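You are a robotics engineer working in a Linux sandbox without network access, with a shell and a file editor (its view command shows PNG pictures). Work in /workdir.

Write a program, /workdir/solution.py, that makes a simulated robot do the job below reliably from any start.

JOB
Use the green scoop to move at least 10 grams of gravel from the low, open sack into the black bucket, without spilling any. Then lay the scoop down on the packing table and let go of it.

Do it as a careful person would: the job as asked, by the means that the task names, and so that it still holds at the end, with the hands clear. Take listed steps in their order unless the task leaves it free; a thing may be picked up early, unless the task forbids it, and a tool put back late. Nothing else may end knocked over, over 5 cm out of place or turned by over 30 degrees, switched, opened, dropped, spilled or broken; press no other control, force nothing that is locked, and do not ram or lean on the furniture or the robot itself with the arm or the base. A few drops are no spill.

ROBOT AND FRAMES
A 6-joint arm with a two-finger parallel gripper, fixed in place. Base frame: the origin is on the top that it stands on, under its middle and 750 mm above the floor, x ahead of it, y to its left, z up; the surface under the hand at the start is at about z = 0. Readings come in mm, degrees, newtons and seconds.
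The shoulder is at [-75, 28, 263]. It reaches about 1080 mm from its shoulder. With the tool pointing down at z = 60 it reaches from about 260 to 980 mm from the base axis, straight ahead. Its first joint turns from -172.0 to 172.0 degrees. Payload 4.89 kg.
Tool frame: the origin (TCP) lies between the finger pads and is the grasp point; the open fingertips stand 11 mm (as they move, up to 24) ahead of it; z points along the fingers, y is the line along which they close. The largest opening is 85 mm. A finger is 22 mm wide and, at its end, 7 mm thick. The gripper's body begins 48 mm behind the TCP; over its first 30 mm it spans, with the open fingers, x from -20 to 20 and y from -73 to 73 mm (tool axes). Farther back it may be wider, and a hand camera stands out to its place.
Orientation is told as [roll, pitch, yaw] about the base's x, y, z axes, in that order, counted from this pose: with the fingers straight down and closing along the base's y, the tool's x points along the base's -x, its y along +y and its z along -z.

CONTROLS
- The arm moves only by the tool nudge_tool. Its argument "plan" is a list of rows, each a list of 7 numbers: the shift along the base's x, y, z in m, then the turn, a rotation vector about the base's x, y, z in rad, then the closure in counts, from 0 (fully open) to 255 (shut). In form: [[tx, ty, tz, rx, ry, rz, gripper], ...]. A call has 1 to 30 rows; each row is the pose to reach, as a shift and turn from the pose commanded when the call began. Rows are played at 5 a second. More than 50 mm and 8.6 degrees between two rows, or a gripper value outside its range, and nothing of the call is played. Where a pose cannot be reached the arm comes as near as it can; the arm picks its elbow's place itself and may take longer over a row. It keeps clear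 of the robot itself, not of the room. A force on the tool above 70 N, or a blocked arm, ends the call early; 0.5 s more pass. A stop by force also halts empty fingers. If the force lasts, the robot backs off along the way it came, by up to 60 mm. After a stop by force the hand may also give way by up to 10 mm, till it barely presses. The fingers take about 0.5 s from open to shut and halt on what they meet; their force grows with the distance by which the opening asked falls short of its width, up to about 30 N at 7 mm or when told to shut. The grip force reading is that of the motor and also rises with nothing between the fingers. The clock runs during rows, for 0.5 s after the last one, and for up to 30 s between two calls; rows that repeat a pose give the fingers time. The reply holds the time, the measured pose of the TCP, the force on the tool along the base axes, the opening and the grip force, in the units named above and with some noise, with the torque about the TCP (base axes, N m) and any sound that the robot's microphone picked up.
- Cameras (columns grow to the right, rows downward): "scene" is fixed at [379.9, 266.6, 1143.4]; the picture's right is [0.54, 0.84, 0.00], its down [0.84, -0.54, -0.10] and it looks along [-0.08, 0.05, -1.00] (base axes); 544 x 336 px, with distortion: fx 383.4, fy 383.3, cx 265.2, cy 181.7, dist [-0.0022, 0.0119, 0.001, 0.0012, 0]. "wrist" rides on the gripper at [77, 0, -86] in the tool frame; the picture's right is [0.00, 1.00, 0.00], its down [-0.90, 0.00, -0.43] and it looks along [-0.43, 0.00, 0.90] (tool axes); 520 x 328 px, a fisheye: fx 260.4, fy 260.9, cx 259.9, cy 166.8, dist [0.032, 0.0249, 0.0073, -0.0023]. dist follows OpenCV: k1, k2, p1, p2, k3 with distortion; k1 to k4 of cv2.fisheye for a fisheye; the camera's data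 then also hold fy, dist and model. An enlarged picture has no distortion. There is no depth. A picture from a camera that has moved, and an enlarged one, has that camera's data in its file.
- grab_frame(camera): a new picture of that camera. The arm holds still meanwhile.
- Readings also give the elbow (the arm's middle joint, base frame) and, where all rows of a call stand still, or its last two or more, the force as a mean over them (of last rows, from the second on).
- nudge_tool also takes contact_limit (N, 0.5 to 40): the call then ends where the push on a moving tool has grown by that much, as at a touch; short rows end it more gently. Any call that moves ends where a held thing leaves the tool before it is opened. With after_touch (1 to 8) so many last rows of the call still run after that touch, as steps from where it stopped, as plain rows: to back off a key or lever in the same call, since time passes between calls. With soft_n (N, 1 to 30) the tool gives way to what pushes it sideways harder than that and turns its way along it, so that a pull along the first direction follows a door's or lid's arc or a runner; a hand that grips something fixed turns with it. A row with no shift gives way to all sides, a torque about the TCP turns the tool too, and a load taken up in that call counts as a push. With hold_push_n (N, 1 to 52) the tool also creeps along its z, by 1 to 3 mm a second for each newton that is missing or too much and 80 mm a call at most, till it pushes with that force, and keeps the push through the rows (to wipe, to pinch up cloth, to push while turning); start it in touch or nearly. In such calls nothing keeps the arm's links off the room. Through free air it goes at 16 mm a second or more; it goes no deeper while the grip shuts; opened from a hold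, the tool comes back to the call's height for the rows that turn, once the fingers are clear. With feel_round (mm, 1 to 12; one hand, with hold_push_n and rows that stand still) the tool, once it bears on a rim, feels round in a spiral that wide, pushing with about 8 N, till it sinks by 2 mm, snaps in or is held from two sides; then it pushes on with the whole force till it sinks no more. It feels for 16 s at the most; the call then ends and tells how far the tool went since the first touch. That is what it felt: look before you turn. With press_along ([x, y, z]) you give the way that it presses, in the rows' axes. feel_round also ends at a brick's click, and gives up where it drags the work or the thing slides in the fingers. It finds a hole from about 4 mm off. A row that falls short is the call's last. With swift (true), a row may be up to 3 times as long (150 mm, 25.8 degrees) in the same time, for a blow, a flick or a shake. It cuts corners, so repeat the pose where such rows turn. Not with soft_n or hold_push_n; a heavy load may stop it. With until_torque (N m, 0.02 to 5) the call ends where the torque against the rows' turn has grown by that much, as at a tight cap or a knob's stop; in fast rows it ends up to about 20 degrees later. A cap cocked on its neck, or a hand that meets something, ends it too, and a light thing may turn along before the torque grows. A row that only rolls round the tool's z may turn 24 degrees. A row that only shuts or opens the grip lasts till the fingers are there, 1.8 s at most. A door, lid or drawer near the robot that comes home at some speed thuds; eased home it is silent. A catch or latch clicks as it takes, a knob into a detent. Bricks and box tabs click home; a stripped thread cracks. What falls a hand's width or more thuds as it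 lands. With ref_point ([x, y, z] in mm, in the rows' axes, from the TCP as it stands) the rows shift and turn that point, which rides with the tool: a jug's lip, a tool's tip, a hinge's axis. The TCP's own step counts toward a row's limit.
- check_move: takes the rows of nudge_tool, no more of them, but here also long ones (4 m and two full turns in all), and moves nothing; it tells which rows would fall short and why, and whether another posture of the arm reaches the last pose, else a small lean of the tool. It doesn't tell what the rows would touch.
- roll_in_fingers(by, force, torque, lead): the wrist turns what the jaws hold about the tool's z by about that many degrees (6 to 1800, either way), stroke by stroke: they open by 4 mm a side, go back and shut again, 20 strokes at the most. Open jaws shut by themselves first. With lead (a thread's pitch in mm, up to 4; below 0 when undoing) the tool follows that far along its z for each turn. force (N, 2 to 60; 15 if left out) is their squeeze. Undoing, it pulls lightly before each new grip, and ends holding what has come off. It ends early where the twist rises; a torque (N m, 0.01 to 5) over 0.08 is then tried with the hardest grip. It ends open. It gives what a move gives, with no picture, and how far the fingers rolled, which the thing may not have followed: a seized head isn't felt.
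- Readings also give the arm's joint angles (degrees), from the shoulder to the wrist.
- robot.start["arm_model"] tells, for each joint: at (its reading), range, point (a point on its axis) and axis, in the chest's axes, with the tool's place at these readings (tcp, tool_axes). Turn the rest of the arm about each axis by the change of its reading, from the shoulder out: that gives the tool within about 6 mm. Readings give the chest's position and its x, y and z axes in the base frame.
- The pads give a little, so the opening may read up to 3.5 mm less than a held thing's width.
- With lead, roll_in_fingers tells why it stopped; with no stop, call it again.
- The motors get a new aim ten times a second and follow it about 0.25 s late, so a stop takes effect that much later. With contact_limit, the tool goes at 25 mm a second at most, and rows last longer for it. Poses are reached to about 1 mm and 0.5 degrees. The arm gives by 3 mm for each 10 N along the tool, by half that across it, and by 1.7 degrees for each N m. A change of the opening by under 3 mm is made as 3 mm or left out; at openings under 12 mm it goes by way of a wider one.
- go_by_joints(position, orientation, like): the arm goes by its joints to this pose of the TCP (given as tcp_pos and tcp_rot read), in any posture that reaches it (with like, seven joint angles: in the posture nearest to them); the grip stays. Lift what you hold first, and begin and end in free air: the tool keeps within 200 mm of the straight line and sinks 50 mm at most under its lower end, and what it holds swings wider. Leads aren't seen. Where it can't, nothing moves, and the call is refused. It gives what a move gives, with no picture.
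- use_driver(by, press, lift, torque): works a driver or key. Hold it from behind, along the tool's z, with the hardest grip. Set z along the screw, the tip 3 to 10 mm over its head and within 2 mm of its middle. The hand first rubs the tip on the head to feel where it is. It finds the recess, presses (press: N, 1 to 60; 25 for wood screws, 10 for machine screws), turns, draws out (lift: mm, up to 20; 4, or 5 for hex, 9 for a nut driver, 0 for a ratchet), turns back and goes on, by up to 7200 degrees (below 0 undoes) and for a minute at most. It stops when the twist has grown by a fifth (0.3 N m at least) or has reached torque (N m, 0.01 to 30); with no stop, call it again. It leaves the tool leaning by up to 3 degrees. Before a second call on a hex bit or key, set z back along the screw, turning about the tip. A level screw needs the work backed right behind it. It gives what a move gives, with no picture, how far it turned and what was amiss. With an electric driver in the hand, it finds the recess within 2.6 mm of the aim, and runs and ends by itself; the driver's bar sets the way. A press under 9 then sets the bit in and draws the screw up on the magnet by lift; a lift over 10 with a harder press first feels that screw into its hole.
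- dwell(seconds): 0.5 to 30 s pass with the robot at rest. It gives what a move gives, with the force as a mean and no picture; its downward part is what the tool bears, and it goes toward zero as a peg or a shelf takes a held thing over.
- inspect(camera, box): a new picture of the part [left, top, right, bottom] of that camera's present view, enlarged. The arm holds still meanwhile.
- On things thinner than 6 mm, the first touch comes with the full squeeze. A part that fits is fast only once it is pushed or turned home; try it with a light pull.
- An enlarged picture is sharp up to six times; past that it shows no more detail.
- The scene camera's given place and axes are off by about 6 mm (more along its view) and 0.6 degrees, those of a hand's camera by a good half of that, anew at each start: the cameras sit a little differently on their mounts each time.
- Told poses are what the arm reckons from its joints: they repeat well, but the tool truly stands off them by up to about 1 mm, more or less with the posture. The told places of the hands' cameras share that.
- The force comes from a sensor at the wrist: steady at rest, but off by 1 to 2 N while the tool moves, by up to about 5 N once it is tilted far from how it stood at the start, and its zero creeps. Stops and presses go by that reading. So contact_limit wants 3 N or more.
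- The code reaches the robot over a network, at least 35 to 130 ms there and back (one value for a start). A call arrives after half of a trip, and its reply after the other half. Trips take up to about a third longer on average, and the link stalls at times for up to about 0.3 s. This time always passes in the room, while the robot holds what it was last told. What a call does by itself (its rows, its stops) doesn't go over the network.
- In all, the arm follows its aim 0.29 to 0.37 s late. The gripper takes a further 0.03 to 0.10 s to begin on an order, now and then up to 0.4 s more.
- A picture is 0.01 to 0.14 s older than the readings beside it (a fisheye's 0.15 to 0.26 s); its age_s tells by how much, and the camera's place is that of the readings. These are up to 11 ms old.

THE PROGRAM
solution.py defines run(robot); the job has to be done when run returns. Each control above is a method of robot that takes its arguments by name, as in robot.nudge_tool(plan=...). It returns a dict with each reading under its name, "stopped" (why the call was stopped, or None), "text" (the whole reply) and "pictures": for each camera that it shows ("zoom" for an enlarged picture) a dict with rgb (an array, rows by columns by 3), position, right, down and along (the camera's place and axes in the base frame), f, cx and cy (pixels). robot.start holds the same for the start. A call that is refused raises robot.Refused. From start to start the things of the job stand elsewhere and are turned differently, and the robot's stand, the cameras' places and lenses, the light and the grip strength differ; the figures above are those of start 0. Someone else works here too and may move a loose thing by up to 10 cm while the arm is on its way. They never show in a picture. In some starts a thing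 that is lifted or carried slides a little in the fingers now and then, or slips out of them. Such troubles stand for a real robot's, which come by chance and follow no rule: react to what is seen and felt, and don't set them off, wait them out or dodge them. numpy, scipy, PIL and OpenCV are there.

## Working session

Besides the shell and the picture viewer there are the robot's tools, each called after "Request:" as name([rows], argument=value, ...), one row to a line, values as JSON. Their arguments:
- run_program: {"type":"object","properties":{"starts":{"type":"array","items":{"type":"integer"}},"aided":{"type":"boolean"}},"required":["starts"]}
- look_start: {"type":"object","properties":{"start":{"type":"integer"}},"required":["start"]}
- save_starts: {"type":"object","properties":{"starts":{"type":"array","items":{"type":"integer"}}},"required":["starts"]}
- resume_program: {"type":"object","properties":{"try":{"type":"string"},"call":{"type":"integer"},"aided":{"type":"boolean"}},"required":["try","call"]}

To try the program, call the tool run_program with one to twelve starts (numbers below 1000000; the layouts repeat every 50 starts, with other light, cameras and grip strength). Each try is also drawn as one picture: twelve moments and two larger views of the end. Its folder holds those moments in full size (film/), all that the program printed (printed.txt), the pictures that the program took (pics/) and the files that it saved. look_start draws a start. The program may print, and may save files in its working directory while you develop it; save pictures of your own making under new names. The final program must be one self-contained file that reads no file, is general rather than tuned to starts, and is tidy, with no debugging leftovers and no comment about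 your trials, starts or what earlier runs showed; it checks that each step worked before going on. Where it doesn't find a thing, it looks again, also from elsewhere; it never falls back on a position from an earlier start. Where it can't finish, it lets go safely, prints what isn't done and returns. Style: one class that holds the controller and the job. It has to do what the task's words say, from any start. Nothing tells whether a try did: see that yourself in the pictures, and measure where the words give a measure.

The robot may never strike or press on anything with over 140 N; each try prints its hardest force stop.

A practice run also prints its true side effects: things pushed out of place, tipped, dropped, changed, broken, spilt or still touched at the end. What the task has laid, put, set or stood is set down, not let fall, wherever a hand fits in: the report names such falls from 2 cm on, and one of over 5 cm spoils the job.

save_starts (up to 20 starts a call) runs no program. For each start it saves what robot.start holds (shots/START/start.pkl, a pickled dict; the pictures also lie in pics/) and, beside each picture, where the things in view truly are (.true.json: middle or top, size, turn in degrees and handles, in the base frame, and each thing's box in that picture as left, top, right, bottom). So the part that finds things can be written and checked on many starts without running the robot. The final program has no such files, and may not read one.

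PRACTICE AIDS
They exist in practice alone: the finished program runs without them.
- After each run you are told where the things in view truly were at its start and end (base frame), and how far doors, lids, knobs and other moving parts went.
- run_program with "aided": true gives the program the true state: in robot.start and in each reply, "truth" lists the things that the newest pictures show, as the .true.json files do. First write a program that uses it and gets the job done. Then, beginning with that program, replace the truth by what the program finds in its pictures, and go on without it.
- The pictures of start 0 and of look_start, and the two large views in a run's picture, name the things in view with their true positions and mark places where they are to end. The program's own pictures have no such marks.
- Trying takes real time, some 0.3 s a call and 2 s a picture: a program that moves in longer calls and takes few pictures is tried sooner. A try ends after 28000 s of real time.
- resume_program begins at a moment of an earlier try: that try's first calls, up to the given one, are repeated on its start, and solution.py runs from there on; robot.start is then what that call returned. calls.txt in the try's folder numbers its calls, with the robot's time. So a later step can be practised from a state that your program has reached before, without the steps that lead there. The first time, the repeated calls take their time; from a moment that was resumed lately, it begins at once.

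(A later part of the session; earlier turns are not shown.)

Request:
run_program(starts=[18,23,24,25,26,27,28,29], aided=true)

```text
start 18: the program ran to its end; ended at 126 s after 83 calls; force stops 0; side effects: none; picture: runs/021_start18/film.png
truly, at the start (base frame, mm): plastic scoop middle [120.0, 375.0, 21.0], turned 82.0 degrees; open gravel sack middle [566.0, 464.0, 68.0], turned -90.0 degrees; bucket middle [300.0, 310.0, 105.0], turned -90.0 degrees; packing table top top [294.0, -17.0, 0.0], turned -90.0 degrees; bucket handle middle [194.0, 310.0, 184.0], turned to 93.0 degrees (shut 93.0, open -93.0); right near flap middle [320.0, 786.0, 200.0], turned to 0.1 degrees (shut 90.0, open 0.0); right lower flap middle [366.0, 787.0, 197.0], turned to 0.0 degrees (shut 90.0, open 0.0)
truly, at the end (base frame, mm): plastic scoop middle [77.0, 439.0, 21.0], turned 3.0 degrees; open gravel sack middle [566.0, 464.0, 68.0], turned -90.0 degrees; bucket middle [300.0, 310.0, 105.0], turned -90.0 degrees; packing table top top [294.0, -17.0, 0.0], turned -90.0 degrees; bucket handle middle [194.0, 310.0, 184.0], turned to 93.0 degrees (shut 93.0, open -93.0); right near flap middle [320.0, 786.0, 200.0], turned to 0.1 degrees (shut 90.0, open 0.0); right lower flap middle [366.0, 787.0, 197.0], turned to 0.0 degrees (shut 90.0, open 0.0); tape roll middle [337.0, 694.0, 46.0], turned to -0.0 degrees (shut 0.0, open 360.0); tape dispenser middle [319.0, 691.0, 27.0], turned -79.0 degrees; twisted tape scrap middle [165.0, 768.0, 3.0], turned -112.0 degrees; box near wall middle [319.0, 858.0, 200.0], turned to -0.0 degrees (shut 0.0, open 90.0)
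truly, parts that move: bucket handle turns from 93 (shut) to -93 (open) degrees: 93 at the start, 93 to 93 on the way, 93 at the end; right near flap turns from 90 (shut) to 0 (open) degrees: 0.1 at the start, 0.1 to 0.1 on the way, 0.1 at the end; right lower flap turns from 90 (shut) to 0 (open) degrees: 0 at the start, 0 to 0 on the way, 0 at the end; right upper flap turns from 90 (shut) to 0 (open) degrees: 0.4 at the start, 0.4 to 0.4 on the way, 0.4 at the end; right far flap turns from 90 (shut) to 0 (open) degrees: 0 at the start, 0 to 0 on the way, 0 at the end; tape roll turns from 0 (shut) to 360 (open) degrees: -0 at the start, -0 to -0 on the way, -0 at the end; on/off key slides from 0 (shut) to 2 (open) mm: -0 at the start, -0 to -0 on the way, -0 at the end; tare key slides from 0 (shut) to 2 (open) mm: -0 at the start, -0 to -0 on the way, -0 at the end
loads ['38.7'] digs 1 delivered 76.5

start 23: the program ran to its end; ended at 125 s after 83 calls; force stops 0; side effects: none; picture: runs/021_start23/film.png
truly, at the start (base frame, mm): plastic scoop middle [177.0, 565.0, 21.0], turned 175.0 degrees; open gravel sack middle [566.0, 513.0, 68.0], turned -90.0 degrees; bucket middle [261.0, 373.0, 105.0], turned 0.0 degrees; packing table top top [294.0, 32.0, 0.0], turned -90.0 degrees; bucket handle middle [261.0, 267.0, 184.0], turned to 93.0 degrees (shut 93.0, open -93.0); sack collar middle [659.0, 514.0, 166.0], its own corners [[567.0, 666.0, 131.0], [566.0, 364.0, 131.0], [694.0, 432.0, 226.0], [692.0, 613.0, 211.0]], 18% lying open; small glass tank middle [628.0, 278.0, 83.0], turned -90.0 degrees; small glass tank middle [640.0, 163.0, 83.0], turned -91.0 degrees; polythene bag middle [410.0, 136.0, 35.0]; polythene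 bag middle [404.0, 136.0, 32.0]; polythene bag middle [406.0, 140.0, 28.0]
truly, at the end (base frame, mm): plastic scoop middle [135.0, 587.0, 21.0], turned 1.0 degrees; open gravel sack middle [566.0, 513.0, 68.0], turned -90.0 degrees; bucket middle [261.0, 373.0, 105.0], turned 0.0 degrees; packing table top top [294.0, 32.0, 0.0], turned -90.0 degrees; right near flap middle [320.0, 836.0, 200.0], turned to 0.1 degrees (shut 90.0, open 0.0); right lower flap middle [366.0, 837.0, 197.0], turned to 0.0 degrees (shut 90.0, open 0.0); box near wall middle [319.0, 908.0, 200.0], turned to -0.0 degrees (shut 0.0, open 90.0); tape roll middle [337.0, 744.0, 46.0], turned to -0.0 degrees (shut 0.0, open 360.0); tape dispenser middle [319.0, 741.0, 27.0], turned -79.0 degrees; twisted tape scrap middle [165.0, 818.0, 3.0], turned -112.0 degrees; left near flap middle [319.0, 980.0, 200.0], turned to 0.1 degrees (shut 90.0, open 0.0); flat cardboard box middle [423.0, 905.0, 192.0], turned -91.0 degrees; flat cardboard box middle [420.0, 908.0, 186.0], turned -89.0 degrees; flat cardboard box middle [418.0, 908.0, 179.0], turned -90.0 degrees; flat cardboard box middle [415.0, 904.0, 167.0], turned -90.0 degrees; flat cardboard box middle [417.0, 907.0, 173.0], turned -89.0 degrees
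truly, parts that move: bucket handle turns from 93 (shut) to -93 (open) degrees: 93 at the start, 93 to 93 on the way, 93 at the end; right upper flap turns from 90 (shut) to 0 (open) degrees: 0.4 at the start, 0.4 to 0.4 on the way, 0.4 at the end; right lower flap turns from 90 (shut) to 0 (open) degrees: 0 at the start, 0 to 0 on the way, 0 at the end; right near flap turns from 90 (shut) to 0 (open) degrees: 0.1 at the start, 0.1 to 0.1 on the way, 0.1 at the end; right far flap turns from 90 (shut) to 0 (open) degrees: 0 at the start, 0 to 0 on the way, 0 at the end; box near wall turns from 0 (shut) to 90 (open) degrees: -0 at the start, -0 to -0 on the way, -0 at the end; tape roll turns from 0 (shut) to 360 (open) degrees: -0 at the start, -0 to -0 on the way, -0 at the end; left near flap turns from 90 (shut) to 0 (open) degrees: 0.1 at the start, 0.1 to 0.1 on the way, 0.1 at the end
loads ['36.9'] digs 1 delivered 85.5

start 24: the program ran to its end; ended at 236 s after 163 calls; force stops 0; side effects: none; picture: runs/021_start24/film.png
truly, at the start (base frame, mm): plastic scoop middle [70.0, 532.0, 21.0], turned 43.0 degrees; open gravel sack middle [566.0, 413.0, 68.0], turned -90.0 degrees; bucket middle [300.0, 260.0, 105.0], turned -90.0 degrees; packing table top top [294.0, -68.0, 0.0], turned -90.0 degrees; bucket handle middle [194.0, 260.0, 184.0], turned to 93.0 degrees (shut 93.0, open -93.0); sack collar middle [659.0, 414.0, 166.0], its own corners [[567.0, 566.0, 131.0], [566.0, 264.0, 131.0], [694.0, 332.0, 226.0], [692.0, 513.0, 211.0]], 18% lying open; small glass tank middle [628.0, 178.0, 83.0], turned -90.0 degrees; polythene bag middle [410.0, 36.0, 35.0]; polythene bag middle [404.0, 36.0, 32.0]; polythene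 bag middle [406.0, 40.0, 28.0]; polythene bag pack middle [407.0, 40.0, 20.0], turned -91.0 degrees
truly, at the end (base frame, mm): plastic scoop middle [74.0, 491.0, 21.0], turned 3.0 degrees; open gravel sack middle [566.0, 413.0, 68.0], turned -90.0 degrees; bucket middle [300.0, 260.0, 105.0], turned -90.0 degrees; packing table top top [294.0, -68.0, 0.0], turned -90.0 degrees; right near flap middle [320.0, 736.0, 200.0], turned to 0.1 degrees (shut 90.0, open 0.0); bucket handle middle [194.0, 260.0, 184.0], turned to 93.0 degrees (shut 93.0, open -93.0); right lower flap middle [366.0, 737.0, 197.0], turned to 0.0 degrees (shut 90.0, open 0.0); box near wall middle [319.0, 808.0, 200.0], turned to -0.0 degrees (shut 0.0, open 90.0); twisted tape scrap middle [165.0, 718.0, 3.0], turned -112.0 degrees; tape roll middle [337.0, 644.0, 46.0], turned to -0.0 degrees (shut 0.0, open 360.0); tape dispenser middle [319.0, 641.0, 27.0], turned -79.0 degrees; top flat box middle [365.0, 808.0, 197.0], turned -89.0 degrees; left near flap middle [319.0, 880.0, 200.0], turned to 0.1 degrees (shut 90.0, open 0.0)
truly, parts that move: bucket handle turns from 93 (shut) to -93 (open) degrees: 93 at the start, 93 to 93 on the way, 93 at the end; right upper flap turns from 90 (shut) to 0 (open) degrees: 0.4 at the start, 0.4 to 0.4 on the way, 0.4 at the end; right lower flap turns from 90 (shut) to 0 (open) degrees: 0 at the start, 0 to 0 on the way, 0 at the end; right near flap turns from 90 (shut) to 0 (open) degrees: 0.1 at the start, 0.1 to 0.1 on the way, 0.1 at the end; right far flap turns from 90 (shut) to 0 (open) degrees: 0 at the start, 0 to 0 on the way, 0 at the end; box near wall turns from 0 (shut) to 90 (open) degrees: -0 at the start, -0 to -0 on the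 way, -0 at the end; tape roll turns from 0 (shut) to 360 (open) degrees: -0 at the start, -0 to -0 on the way, -0 at the end; left near flap turns from 90 (shut) to 0 (open) degrees: 0.1 at the start, 0.1 to 0.1 on the way, 0.1 at the end
LOST lay_down stopped in row 13: the held thing left the tool; the commanded pose is now the measured one 123.3 [21.1, 489.5, 55.3] [-0.2, 52.0, -178.6] [-1.2, 2.7, 5.3] [-0.28, 0.48, -0.27] 0.0 34.8
Trouble: the scoop has left the fingers.
LOST lay_down stopped in row 6: the held thing left the tool; the commanded pose is now the measured one 163.6 [27.4, 494.3, 316.3] [-0.1, 51.0, -179.7] [-1.6, 2.6, 4.9] [-0.26, 0.38, -0.28] 0.0 29.4
HEARD lay_down 163.6 ['heard: thud']
Trouble: the scoop has left the fingers.
LOST take_scoop stopped in row 5: the held thing left the tool; the commanded pose is now the measured one 188.2 [5.2, 497.8, 196.7] [-0.1, 24.8, -176.7] [-1.5, 1.2, 1.6] [-0.18, -0.11, -0.08] 0.0 29.7
Trouble: the scoop has left the fingers.
loads ['61.1'] digs 1 delivered 93.0

start 25: the program ran to its end; ended at 151 s after 98 calls; force stops 0; side effects: none; picture: runs/021_start25/film.png
truly, at the start (base frame, mm): plastic scoop middle [41.0, 581.0, 21.0], turned 9.0 degrees; open gravel sack middle [566.0, 513.0, 68.0], turned -90.0 degrees; bucket middle [300.0, 360.0, 105.0], turned -90.0 degrees; packing table top top [294.0, 32.0, 0.0], turned -90.0 degrees; bucket handle middle [194.0, 360.0, 184.0], turned to 93.0 degrees (shut 93.0, open -93.0); sack collar middle [659.0, 514.0, 166.0], its own corners [[567.0, 666.0, 131.0], [566.0, 364.0, 131.0], [694.0, 432.0, 226.0], [692.0, 613.0, 211.0]], 18% lying open
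truly, at the end (base frame, mm): plastic scoop middle [84.0, 525.0, 21.0], turned 3.0 degrees; open gravel sack middle [566.0, 513.0, 68.0], turned -90.0 degrees; bucket middle [300.0, 360.0, 105.0], turned -90.0 degrees; packing table top top [294.0, 32.0, 0.0], turned -90.0 degrees; bucket handle middle [194.0, 360.0, 184.0], turned to 93.0 degrees (shut 93.0, open -93.0); right near flap middle [320.0, 836.0, 200.0], turned to 0.1 degrees (shut 90.0, open 0.0); right lower flap middle [366.0, 837.0, 197.0], turned to 0.0 degrees (shut 90.0, open 0.0); twisted tape scrap middle [165.0, 818.0, 3.0], turned -112.0 degrees; tape roll middle [337.0, 744.0, 46.0], turned to -0.0 degrees (shut 0.0, open 360.0); tape dispenser middle [319.0, 741.0, 27.0], turned -79.0 degrees; box near wall middle [319.0, 908.0, 200.0], turned to -0.0 degrees (shut 0.0, open 90.0)
truly, parts that move: bucket handle turns from 93 (shut) to -93 (open) degrees: 93 at the start, 93 to 93 on the way, 93 at the end; right lower flap turns from 90 (shut) to 0 (open) degrees: 0 at the start, 0 to 0 on the way, 0 at the end; right near flap turns from 90 (shut) to 0 (open) degrees: 0.1 at the start, 0.1 to 0.1 on the way, 0.1 at the end; right upper flap turns from 90 (shut) to 0 (open) degrees: 0.4 at the start, 0.4 to 0.4 on the way, 0.4 at the end; right far flap turns from 90 (shut) to 0 (open) degrees: 0 at the start, 0 to 0 on the way, 0 at the end; box near wall turns from 0 (shut) to 90 (open) degrees: -0 at the start, -0 to -0 on the way, -0 at the end; tape roll turns from 0 (shut) to 360 (open) degrees: -0 at the start, -0 to -0 on the way, -0 at the end; on/off key slides from 0 (shut) to 2 (open) mm: -0 at the start, -0 to -0 on the way, -0 at the end
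loads ['28.1'] digs 1 delivered 73.5

start 26: the program ran to its end; ended at 159 s after 103 calls; force stops 0; side effects: none; picture: runs/021_start26/film.png
truly, at the start (base frame, mm): plastic scoop middle [59.0, 393.0, 21.0], turned 83.0 degrees; open gravel sack middle [566.0, 513.0, 68.0], turned -90.0 degrees; bucket middle [244.0, 383.0, 105.0], turned -179.0 degrees; packing table top top [294.0, 32.0, 0.0], turned -90.0 degrees; bucket handle middle [243.0, 489.0, 184.0], turned to 93.0 degrees (shut 93.0, open -93.0)
truly, at the end (base frame, mm): plastic scoop middle [84.0, 542.0, 21.0], turned 2.0 degrees; open gravel sack middle [566.0, 513.0, 68.0], turned -90.0 degrees; bucket middle [244.0, 383.0, 105.0], turned -179.0 degrees; packing table top top [294.0, 32.0, 0.0], turned -90.0 degrees; bucket handle middle [243.0, 489.0, 184.0], turned to 93.0 degrees (shut 93.0, open -93.0); right near flap middle [320.0, 836.0, 200.0], turned to 0.1 degrees (shut 90.0, open 0.0); right lower flap middle [366.0, 837.0, 197.0], turned to 0.0 degrees (shut 90.0, open 0.0); twisted tape scrap middle [165.0, 818.0, 3.0], turned -112.0 degrees; tape roll middle [337.0, 744.0, 46.0], turned to -0.0 degrees (shut 0.0, open 360.0); box near wall middle [319.0, 908.0, 200.0], turned to -0.0 degrees (shut 0.0, open 90.0); tape dispenser middle [319.0, 741.0, 27.0], turned -79.0 degrees
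truly, parts that move: bucket handle turns from 93 (shut) to -93 (open) degrees: 93 at the start, 93 to 93 on the way, 93 at the end; right near flap turns from 90 (shut) to 0 (open) degrees: 0.1 at the start, 0.1 to 0.1 on the way, 0.1 at the end; right far flap turns from 90 (shut) to 0 (open) degrees: 0 at the start, 0 to 0 on the way, 0 at the end; right upper flap turns from 90 (shut) to 0 (open) degrees: 0.4 at the start, 0.4 to 0.4 on the way, 0.4 at the end; right lower flap turns from 90 (shut) to 0 (open) degrees: 0 at the start, 0 to 0 on the way, 0 at the end; tape roll turns from 0 (shut) to 360 (open) degrees: -0 at the start, -0 to -0 on the way, -0 at the end; box near wall turns from 0 (shut) to 90 (open) degrees: -0 at the start, -0 to -0 on the way, -0 at the end; on/off key slides from 0 (shut) to 2 (open) mm: -0 at the start, -0 to -0 on the way, -0 at the end
LOST take_scoop stopped in row 14: the held thing left the tool; the commanded pose is now the measured one 38.5 [52.9, 470.3, 392.7] [-0.2, 10.0, -94.6] [-0.1, 0.1, -1.7] [0.01, -0.05, 0.01] 0.9 5.0
HEARD take_scoop 38.5 ['heard: thud']
Trouble: the scoop has left the fingers.
loads ['59.7'] digs 1 delivered 112.5

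start 27: the program ran to its end; ended at 132 s after 84 calls; force stops 0; side effects: none; picture: runs/021_start27/film.png
truly, at the start (base frame, mm): plastic scoop middle [39.0, 454.0, 21.0], turned 60.0 degrees; open gravel sack middle [566.0, 513.0, 68.0], turned -90.0 degrees; bucket middle [274.0, 383.0, 105.0], turned -177.0 degrees; packing table top top [294.0, 32.0, 0.0], turned -90.0 degrees; bucket handle middle [268.0, 489.0, 184.0], turned to 93.0 degrees (shut 93.0, open -93.0); sack collar middle [659.0, 514.0, 166.0], its own corners [[567.0, 666.0, 131.0], [566.0, 364.0, 131.0], [694.0, 432.0, 226.0], [692.0, 613.0, 211.0]], 18% lying open; small glass tank middle [628.0, 278.0, 83.0], turned -90.0 degrees; right lower flap middle [366.0, 837.0, 197.0], turned to 0.0 degrees (shut 90.0, open 0.0); right near flap middle [320.0, 836.0, 200.0], turned to 0.1 degrees (shut 90.0, open 0.0); right upper flap middle [482.0, 838.0, 200.0], turned to 0.4 degrees (shut 90.0, open 0.0)
truly, at the end (base frame, mm): plastic scoop middle [81.0, 546.0, 21.0], turned 1.0 degrees; open gravel sack middle [566.0, 513.0, 68.0], turned -90.0 degrees; bucket middle [274.0, 383.0, 105.0], turned -177.0 degrees; packing table top top [294.0, 32.0, 0.0], turned -90.0 degrees; bucket handle middle [268.0, 489.0, 184.0], turned to 93.0 degrees (shut 93.0, open -93.0); right near flap middle [320.0, 836.0, 200.0], turned to 0.1 degrees (shut 90.0, open 0.0); right lower flap middle [366.0, 837.0, 197.0], turned to 0.0 degrees (shut 90.0, open 0.0); twisted tape scrap middle [165.0, 818.0, 3.0], turned -112.0 degrees; box near wall middle [319.0, 908.0, 200.0], turned to -0.0 degrees (shut 0.0, open 90.0); tape roll middle [337.0, 744.0, 46.0], turned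 to -0.0 degrees (shut 0.0, open 360.0); tape dispenser middle [319.0, 741.0, 27.0], turned -79.0 degrees
truly, parts that move: bucket handle turns from 93 (shut) to -93 (open) degrees: 93 at the start, 93 to 93 on the way, 93 at the end; right lower flap turns from 90 (shut) to 0 (open) degrees: 0 at the start, 0 to 0 on the way, 0 at the end; right near flap turns from 90 (shut) to 0 (open) degrees: 0.1 at the start, 0.1 to 0.1 on the way, 0.1 at the end; right upper flap turns from 90 (shut) to 0 (open) degrees: 0.4 at the start, 0.4 to 0.4 on the way, 0.4 at the end; right far flap turns from 90 (shut) to 0 (open) degrees: 0 at the start, 0 to 0 on the way, 0 at the end; tape roll turns from 0 (shut) to 360 (open) degrees: -0 at the start, -0 to -0 on the way, -0 at the end; box near wall turns from 0 (shut) to 90 (open) degrees: -0 at the start, -0 to -0 on the way, -0 at the end; on/off key slides from 0 (shut) to 2 (open) mm: -0 at the start, -0 to -0 on the way, -0 at the end
loads ['30.5'] digs 1 delivered 73.5

start 28: the program ran to its end; ended at 130 s after 84 calls; force stops 0; side effects: none; picture: runs/021_start28/film.png
truly, at the start (base frame, mm): plastic scoop middle [95.0, 597.0, 21.0], turned -57.0 degrees; open gravel sack middle [566.0, 463.0, 68.0], turned -90.0 degrees; bucket middle [265.0, 332.0, 105.0], turned -90.0 degrees; packing table top top [294.0, -18.0, 0.0], turned -90.0 degrees; sack collar middle [659.0, 464.0, 166.0], its own corners [[567.0, 616.0, 131.0], [566.0, 314.0, 131.0], [694.0, 382.0, 226.0], [692.0, 563.0, 211.0]], 18% lying open; small glass tank middle [628.0, 228.0, 83.0], turned -90.0 degrees; bucket handle middle [159.0, 332.0, 184.0], turned to 93.0 degrees (shut 93.0, open -93.0); small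 glass tank middle [640.0, 113.0, 83.0], turned -91.0 degrees; polythene bag middle [410.0, 86.0, 35.0]; polythene bag middle [404.0, 86.0, 32.0]; polythene bag middle [406.0, 90.0, 28.0]; polythene bag pack middle [407.0, 90.0, 20.0], turned -91.0 degrees
truly, at the end (base frame, mm): plastic scoop middle [82.0, 549.0, 21.0], turned 0.0 degrees; open gravel sack middle [566.0, 463.0, 68.0], turned -90.0 degrees; bucket middle [265.0, 332.0, 105.0], turned -90.0 degrees; right near flap middle [320.0, 786.0, 200.0], turned to 0.1 degrees (shut 90.0, open 0.0); bucket handle middle [159.0, 332.0, 184.0], turned to 93.0 degrees (shut 93.0, open -93.0); right lower flap middle [366.0, 787.0, 197.0], turned to 0.0 degrees (shut 90.0, open 0.0); box near wall middle [319.0, 858.0, 200.0], turned to -0.0 degrees (shut 0.0, open 90.0); twisted tape scrap middle [165.0, 768.0, 3.0], turned -112.0 degrees; tape roll middle [337.0, 694.0, 46.0], turned to -0.0 degrees (shut 0.0, open 360.0); tape dispenser middle [319.0, 691.0, 27.0], turned -79.0 degrees; top flat box middle [365.0, 858.0, 197.0], turned -89.0 degrees; left near flap middle [319.0, 930.0, 200.0], turned to 0.1 degrees (shut 90.0, open 0.0); flat cardboard box middle [423.0, 855.0, 192.0], turned -91.0 degrees; flat cardboard box middle [420.0, 858.0, 186.0], turned -89.0 degrees; flat cardboard box middle [418.0, 858.0, 179.0], turned -90.0 degrees; flat cardboard box middle [415.0, 854.0, 167.0], turned -90.0 degrees
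truly, parts that move: bucket handle turns from 93 (shut) to -93 (open) degrees: 93 at the start, 93 to 93 on the way, 93 at the end; right upper flap turns from 90 (shut) to 0 (open) degrees: 0.4 at the start, 0.4 to 0.4 on the way, 0.4 at the end; right lower flap turns from 90 (shut) to 0 (open) degrees: 0 at the start, 0 to 0 on the way, 0 at the end; right near flap turns from 90 (shut) to 0 (open) degrees: 0.1 at the start, 0.1 to 0.1 on the way, 0.1 at the end; right far flap turns from 90 (shut) to 0 (open) degrees: 0 at the start, 0 to 0 on the way, 0 at the end; box near wall turns from 0 (shut) to 90 (open) degrees: -0 at the start, -0 to -0 on the way, -0 at the end; tape roll turns from 0 (shut) to 360 (open) degrees: -0 at the start, -0 to -0 on the way, -0 at the end; left near flap turns from 90 (shut) to 0 (open) degrees: 0.1 at the start, 0.1 to 0.1 on the way, 0.1 at the end
loads ['33.3'] digs 1 delivered 79.5

start 29: the program ran to its end; ended at 141 s after 85 calls; force stops 0; side effects: none; picture: runs/021_start29/film.png
truly, at the start (base frame, mm): plastic scoop middle [83.0, 482.0, 21.0], turned 90.0 degrees; open gravel sack middle [566.0, 463.0, 68.0], turned -90.0 degrees; bucket middle [258.0, 326.0, 105.0], turned 90.0 degrees; packing table top top [294.0, -18.0, 0.0], turned -90.0 degrees; bucket handle middle [364.0, 326.0, 184.0], turned to 93.0 degrees (shut 93.0, open -93.0); sack collar middle [659.0, 464.0, 166.0], its own corners [[567.0, 616.0, 131.0], [566.0, 314.0, 131.0], [694.0, 382.0, 226.0], [692.0, 563.0, 211.0]], 18% lying open; small glass tank middle [628.0, 228.0, 83.0], turned -90.0 degrees; right upper flap middle [482.0, 788.0, 200.0], turned to 0.4 degrees (shut 90.0, open 0.0)
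truly, at the end (base frame, mm): plastic scoop middle [80.0, 486.0, 21.0], turned 2.0 degrees; open gravel sack middle [566.0, 463.0, 68.0], turned -90.0 degrees; bucket middle [258.0, 326.0, 105.0], turned 90.0 degrees; packing table top top [294.0, -18.0, 0.0], turned -90.0 degrees; right near flap middle [320.0, 786.0, 200.0], turned to 0.1 degrees (shut 90.0, open 0.0); bucket handle middle [364.0, 326.0, 184.0], turned to 93.0 degrees (shut 93.0, open -93.0); right lower flap middle [366.0, 787.0, 197.0], turned to 0.0 degrees (shut 90.0, open 0.0); twisted tape scrap middle [165.0, 768.0, 3.0], turned -112.0 degrees; tape roll middle [337.0, 694.0, 46.0], turned to -0.0 degrees (shut 0.0, open 360.0); box near wall middle [319.0, 858.0, 200.0], turned to -0.0 degrees (shut 0.0, open 90.0); tape dispenser middle [319.0, 691.0, 27.0], turned -79.0 degrees
truly, parts that move: bucket handle turns from 93 (shut) to -93 (open) degrees: 93 at the start, 93 to 93 on the way, 93 at the end; right upper flap turns from 90 (shut) to 0 (open) degrees: 0.4 at the start, 0.4 to 0.4 on the way, 0.4 at the end; right far flap turns from 90 (shut) to 0 (open) degrees: 0 at the start, 0 to 0 on the way, 0 at the end; right lower flap turns from 90 (shut) to 0 (open) degrees: 0 at the start, 0 to 0 on the way, 0 at the end; right near flap turns from 90 (shut) to 0 (open) degrees: 0.1 at the start, 0.1 to 0.1 on the way, 0.1 at the end; tape roll turns from 0 (shut) to 360 (open) degrees: -0 at the start, -0 to -0 on the way, -0 at the end; box near wall turns from 0 (shut) to 90 (open) degrees: -0 at the start, -0 to -0 on the way, -0 at the end; box upper wall turns from 0 (shut) to 90 (open) degrees: 0 at the start, 0 to 0 on the way, 0 at the end
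loads ['42.3'] digs 1 delivered 99.0
```

```bash
cd /workdir; grep -e '^track' -e '^RuntimeError' -e 'play lay_down' -e 'DONE take' runs/021_start24/trace.txt | sed -E 's/ lip \[[^]]*\]//; s/ c \[[^]]*\]//' | cut -c1-150; echo; grep -e '^track' -e '^RuntimeError' -e 'DONE take' runs/021_start26/trace.txt | sed -E 's/ lip \[[^]]*\]//; s/ c \[[^]]*\]//' | cut -c1-110;  grep -e 'play take_scoop' runs/021_start26/trace.txt | sed -n '5,8p' | cut -c1-150; grep -e 'play take_scoop' runs/021_start24/trace.txt | grep -v '61\.[0-9] 0' | cut -c1-150
```

```text
track 12 take_scoop [-49.    0.   35.4] 27.3 q 0.97 pitch 2.3 ([74.0, 532.0, 348.0], 42.0, 2)
DONE take_scoop 36.0 () None load 0.0 delivered 0.0 lean 27.3 scoop [ 73.4 531.9  42.4] 
track 13 fill_scoop [-56.5   0.   35.1] 32.9 q 0.88 pitch 5.6 ([397.0, 453.0, 311.0], 77.0, 6)
track 14 dig [-56.5   0.   35.1] 32.9 q 0.77 pitch 42.0 ([542.0, 262.0, 283.0], 77.0, 44)
track 15 dig [-56.9   0.   29.8] 51.3 q 0.86 pitch 36.3 ([560.0, 342.0, 184.0], 77.0, 37)
track 16 dig [-56.9   0.   29.8] 51.3 q 0.87 pitch 34.0 ([566.0, 367.0, 170.0], 77.0, 35)
track 17 dig [-56.9   0.   29.8] 51.3 q 0.88 pitch 26.0 ([566.0, 364.0, 200.0], 77.0, 26)
track 18 dig [-56.9   0.   29.8] 51.3 q 0.9 pitch 18.0 ([561.0, 346.0, 235.0], 77.0, 18)
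track 19 fill_scoop [-56.9   0.   29.8] 51.3 q 0.88 pitch 0.0 ([553.0, 309.0, 306.0], 77.0, 0)
track 20 hover_over_bucket [-56.9   0.   29.8] 51.3 q 0.89 pitch 0.0 ([321.0, 183.0, 309.0], 107.0, 0)
track 21 hover_over_bucket [-56.9   0.   29.8] 51.3 q 0.87 pitch 12.0 ([320.0, 189.0, 282.0], 106.0, 12)
track 22 pour [-59.3   0.   33. ] 53.6 q 0.84 pitch 62.3 ([319.0, 215.0, 295.0], 106.0, 64)
track 23 pour [-56.8   0.   31. ] 56.1 q 0.91 pitch 34.5 ([325.0, 194.0, 310.0], 107.0, 33)
track 26 lay_down [-56.8   0.   31. ] 56.1 q 0.89 pitch 31.1 ([228.0, 222.0, 349.0], 125.0, 45)
  play lay_down 111.9 [141.8, 337.2, 344.8] [-22.0, 36.4, 40.5] [2.0, 0.1, 1.9] [0.21, 0.15, -0.16] 34.3 42.1 clr 130
  play lay_down 117.3 [21.1, 489.2, 310.1] [-0.2, 51.9, -178.6] [-0.8, 2.3, 3.9] [-0.23, 0.42, -0.24] 34.3 42.7 clr 102
track 27 lay_down [-56.8   0.   31. ] 56.1 q 0.88 pitch 4.0 ([79.0, 490.0, 297.0], 2.0, 3)
  play lay_down 120.2 [20.8, 489.1, 108.3] [-0.2, 51.9, -178.6] [-2.3, 2.4, 3.8] [-0.25, 0.29, -0.25] 34.3 42.7 clr 173
track 28 lay_down [-56.8   0.   31. ] 56.1 q 0.92 pitch 4.0 ([78.0, 490.0, 95.0], 2.0, 3)
RuntimeError: the scoop has left the fingers
track 38 take_scoop [-44.6   0.   34.3] 58.2 q 0.89 pitch 33.2 ([13.0, 526.0, 329.0], -10.0, 32)
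DONE take_scoop 161.0 () None load 0.0 delivered 93.0 lean 58.2 scoop [ 27.3 524.4 -10.1] 
track 39 lay_down [-44.6   0.   34.3] 58.2 q 0.87 pitch 33.2 ([13.0, 526.0, 329.0], -10.0, 32)
RuntimeError: the scoop has left the fingers
RuntimeError: the scoop has left the fingers
track 54 take_scoop [-46.   0.  34.] 25.0 q 0.87 pitch -0.0 ([64.0, 496.0, 350.0], 22.0, 1)
DONE take_scoop 215.6 () None load 0.0 delivered 93.0 lean 25.0 scoop [ 62.  474.5  20.1] 
track 55 lay_down [-46.   0.  34.] 25.0 q 0.93 pitch -0.0 ([64.0, 496.0, 350.0], 22.0, 1)
  play lay_down 218.3 [32.2, 490.2, 371.9] [0.3, 21.1, -178.3] [-1.5, 0.2, 1.3] [-0.04, -0.1, -0.01] 35.3 42.4 clr 62
track 56 lay_down [-46.   0.  34.] 25.0 q 0.89 pitch 4.0 ([76.0, 492.0, 356.0], 4.0, 3)
  play lay_down 221.7 [32.2, 489.4, 111.3] [-0.1, 20.9, -178.5] [-0.8, 1.0, 2.5] [-0.14, 0.07, -0.04] 35.3 43.0 clr 116
track 57 lay_down [-46.   0.  34.] 25.0 q 0.88 pitch 4.0 ([76.0, 492.0, 95.0], 4.0, 3)
  play lay_down 226.4 [28.7, 489.4, 35.0] [-0.1, 21.3, -178.5] [-2.0, 0.7, 4.4] [-0.08, -0.25, 0.01] 35.3 42.7 clr 72
track 58 lay_down [-45.7   0.   34.7] 22.3 q 0.97 pitch 1.3 ([74.0, 491.0, 21.0], 3.0, 0)
  play lay_down 228.4 [29.1, 489.4, 34.0] [0.1, 21.0, -178.4] [-1.0, 0.8, 2.5] [-0.13, -0.01, -0.02] 61.6 0.0 clr 72
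  play lay_down 231.7 [29.0, 489.1, 310.2] [0.1, 21.0, -178.4] [-0.9, 0.9, 1.5] [-0.13, -0.05, -0.06] 61.6 0.1 clr 80
  play lay_down 235.8 [76.6, 552.5, 330.2] [0.0, 20.2, 88.4] [0.1, -0.7, 1.3] [0.12, 0.0, 0.0] 61.6 0.1 clr 230

RuntimeError: the scoop has left the fingers
track 18 take_scoop [-46.   0.  34.] 25.0 q 0.95 pitch 0.0 ([40.0, 556.0, 350.0], 87.0, 2)
DONE take_scoop 70.3 () None load 0.0 delivered 0.0 lean 25.0 scoop [ 57.7 496.8  77.1] 
track 19 fill_scoop [-46.   0.  34.] 25.0 q 0.97 pitch 0.0 ([415.0, 583.0, 317.0], 65.0, 2)
track 20 dig [-46.   0.  34.] 25.0 q 0.71 pitch 40.0 ([525.0, 365.0, 274.0], 64.0, 38)
track 21 dig [-48.1   0.   32.9] 50.2 q 0.83 pitch 33.2 ([558.0, 443.0, 175.0], 67.0, 36)
track 22 dig [-48.1   0.   32.9] 50.2 q 0.84 pitch 34.0 ([568.0, 466.0, 168.0], 67.0, 37)
track 23 dig [-48.1   0.   32.9] 50.2 q 0.86 pitch 26.0 ([567.0, 464.0, 198.0], 67.0, 27)
track 24 dig [-48.1   0.   32.9] 50.2 q 0.86 pitch 18.0 ([559.0, 446.0, 233.0], 67.0, 19)
track 25 fill_scoop [-52.8   0.   35.8] 54.5 q 0.85 pitch 4.3 ([544.0, 413.0, 298.0], 67.0, 5)
track 26 hover_over_bucket [-50.9   0.   34.8] 59.1 q 0.83 pitch 4.6 ([283.0, 303.0, 307.0], 115.0, 4)
track 27 hover_over_bucket [-50.9   0.   34.8] 59.1 q 0.82 pitch 12.0 ([279.0, 312.0, 283.0], 114.0, 12)
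track 28 pour [-57.4   0.   37.4] 58.4 q 0.81 pitch 59.3 ([260.0, 337.0, 295.0], 115.0, 62)
track 29 pour [-56.2   0.   36.3] 60.9 q 0.85 pitch 34.4 ([272.0, 311.0, 311.0], 115.0, 35)
track 32 lay_down [-56.2   0.   36.3] 60.9 q 0.87 pitch 35.9 ([171.0, 316.0, 345.0], 137.0, 48)
track 33 lay_down [-56.2   0.   36.3] 60.9 q 0.86 pitch 4.0 ([72.0, 554.0, 294.0], 2.0, 4)
track 34 lay_down [-56.2   0.   36.3] 60.9 q 0.88 pitch 4.0 ([78.0, 549.0, 97.0], 2.0, 4)
track 35 lay_down [-56.2   0.   36.3] 60.9 q 0.88 pitch 4.0 ([85.0, 542.0, 25.0], 2.0, 2)
  play take_scoop 28.9 [49.4, 347.5, 59.0] [0.1, 10.2, -96.7] [-0.5, -0.1, -0.9] [0.01, -0.07, 0.01] 62.1 0.1 clr 19
  play take_scoop 31.1 [51.1, 348.9, 34.3] [0.1, 10.2, -96.7] [-0.4, 0.0, -0.6] [-0.02, -0.05, 0.05] 62.1 0.1 clr 20
  play take_scoop 32.9 [51.1, 348.9, 34.4] [0.1, 10.2, -96.7] [0.1, 0.6, -0.2] [-0.09, 0.03, 0.05] 35.1 32.6 clr 20
  play take_scoop 35.1 [42.7, 368.7, 94.2] [0.1, 10.1, -96.7] [0.4, -0.3, -1.3] [0.02, 0.08, 0.04] 35.1 32.5 clr 18
  play take_scoop 14.7 [80.6, 591.7, 330.1] [0.1, 19.7, 87.8] [1.2, 0.1, 2.2] [0.08, 0.14, -0.04] 85.0 0.2 clr 263
  play take_scoop 30.5 [39.8, 500.8, 34.6] [0.0, 24.8, -137.9] [-1.2, 1.0, 2.0] [-0.16, -0.14, -0.09] 35.3 42.9 clr 20
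  play take_scoop 32.8 [39.4, 500.9, 93.9] [0.0, 24.7, -137.8] [-1.6, 1.1, 0.4] [-0.18, -0.15, -0.11] 35.3 43.1 clr 49
  play take_scoop 36.0 [39.3, 500.4, 363.0] [0.0, 24.7, -137.8] [-1.7, 0.8, 0.3] [-0.14, -0.17, -0.11] 35.3 42.9 clr 30
  play take_scoop 131.0 [95.6, 557.6, 330.0] [0.1, 20.1, 86.3] [-0.1, 0.3, 1.5] [0.0, -0.03, 0.02] 0.0 34.5 clr 230
  play take_scoop 155.6 [-18.0, 532.3, 34.0] [0.0, 25.0, 170.0] [-0.6, 0.3, 4.0] [-0.07, 0.12, -0.01] 35.3 43.1 clr 159
  play take_scoop 157.9 [-17.8, 532.4, 93.9] [0.0, 25.0, 170.0] [-0.7, 1.3, 1.9] [-0.18, 0.07, -0.07] 35.3 43.2 clr 182
  play take_scoop 161.0 [-18.2, 531.8, 362.9] [0.0, 25.0, 170.0] [-0.4, 0.6, 1.4] [-0.08, 0.06, -0.02] 37.4 42.5 clr 118
  play take_scoop 169.5 [58.0, 564.0, 330.2] [0.0, 20.0, 90.3] [0.4, 0.2, 2.1] [0.04, 0.05, -0.01] 0.0 30.5 clr 234
  play take_scoop 184.3 [5.4, 497.7, 34.3] [0.0, 24.9, -176.7] [-0.9, 1.1, 3.1] [-0.2, 0.02, -0.08] 35.3 43.3 clr 104
  play take_scoop 186.7 [5.3, 498.0, 94.4] [0.0, 24.8, -176.7] [-1.4, 1.4, 1.4] [-0.19, -0.04, -0.09] 35.3 43.0 clr 131
  play take_scoop 194.7 [68.4, 536.0, 330.2] [-0.1, 20.0, 89.2] [1.1, -0.3, 1.2] [0.07, 0.13, -0.05] 0.0 30.2 clr 212
  play take_scoop 209.9 [18.8, 458.6, 33.9] [0.1, 25.0, -160.2] [-1.0, 1.2, 2.9] [-0.25, -0.04, -0.09] 35.3 42.5 clr 58
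  play take_scoop 212.3 [18.7, 458.3, 93.9] [0.1, 24.9, -160.2] [-1.8, 0.4, 1.3] [-0.1, -0.12, -0.07] 35.3 42.9 clr 87
  play take_scoop 215.6 [22.0, 479.9, 363.5] [0.1, 24.9, -160.2] [-1.3, 1.1, 1.3] [-0.2, -0.05, -0.09] 35.3 43.1 clr 28
```

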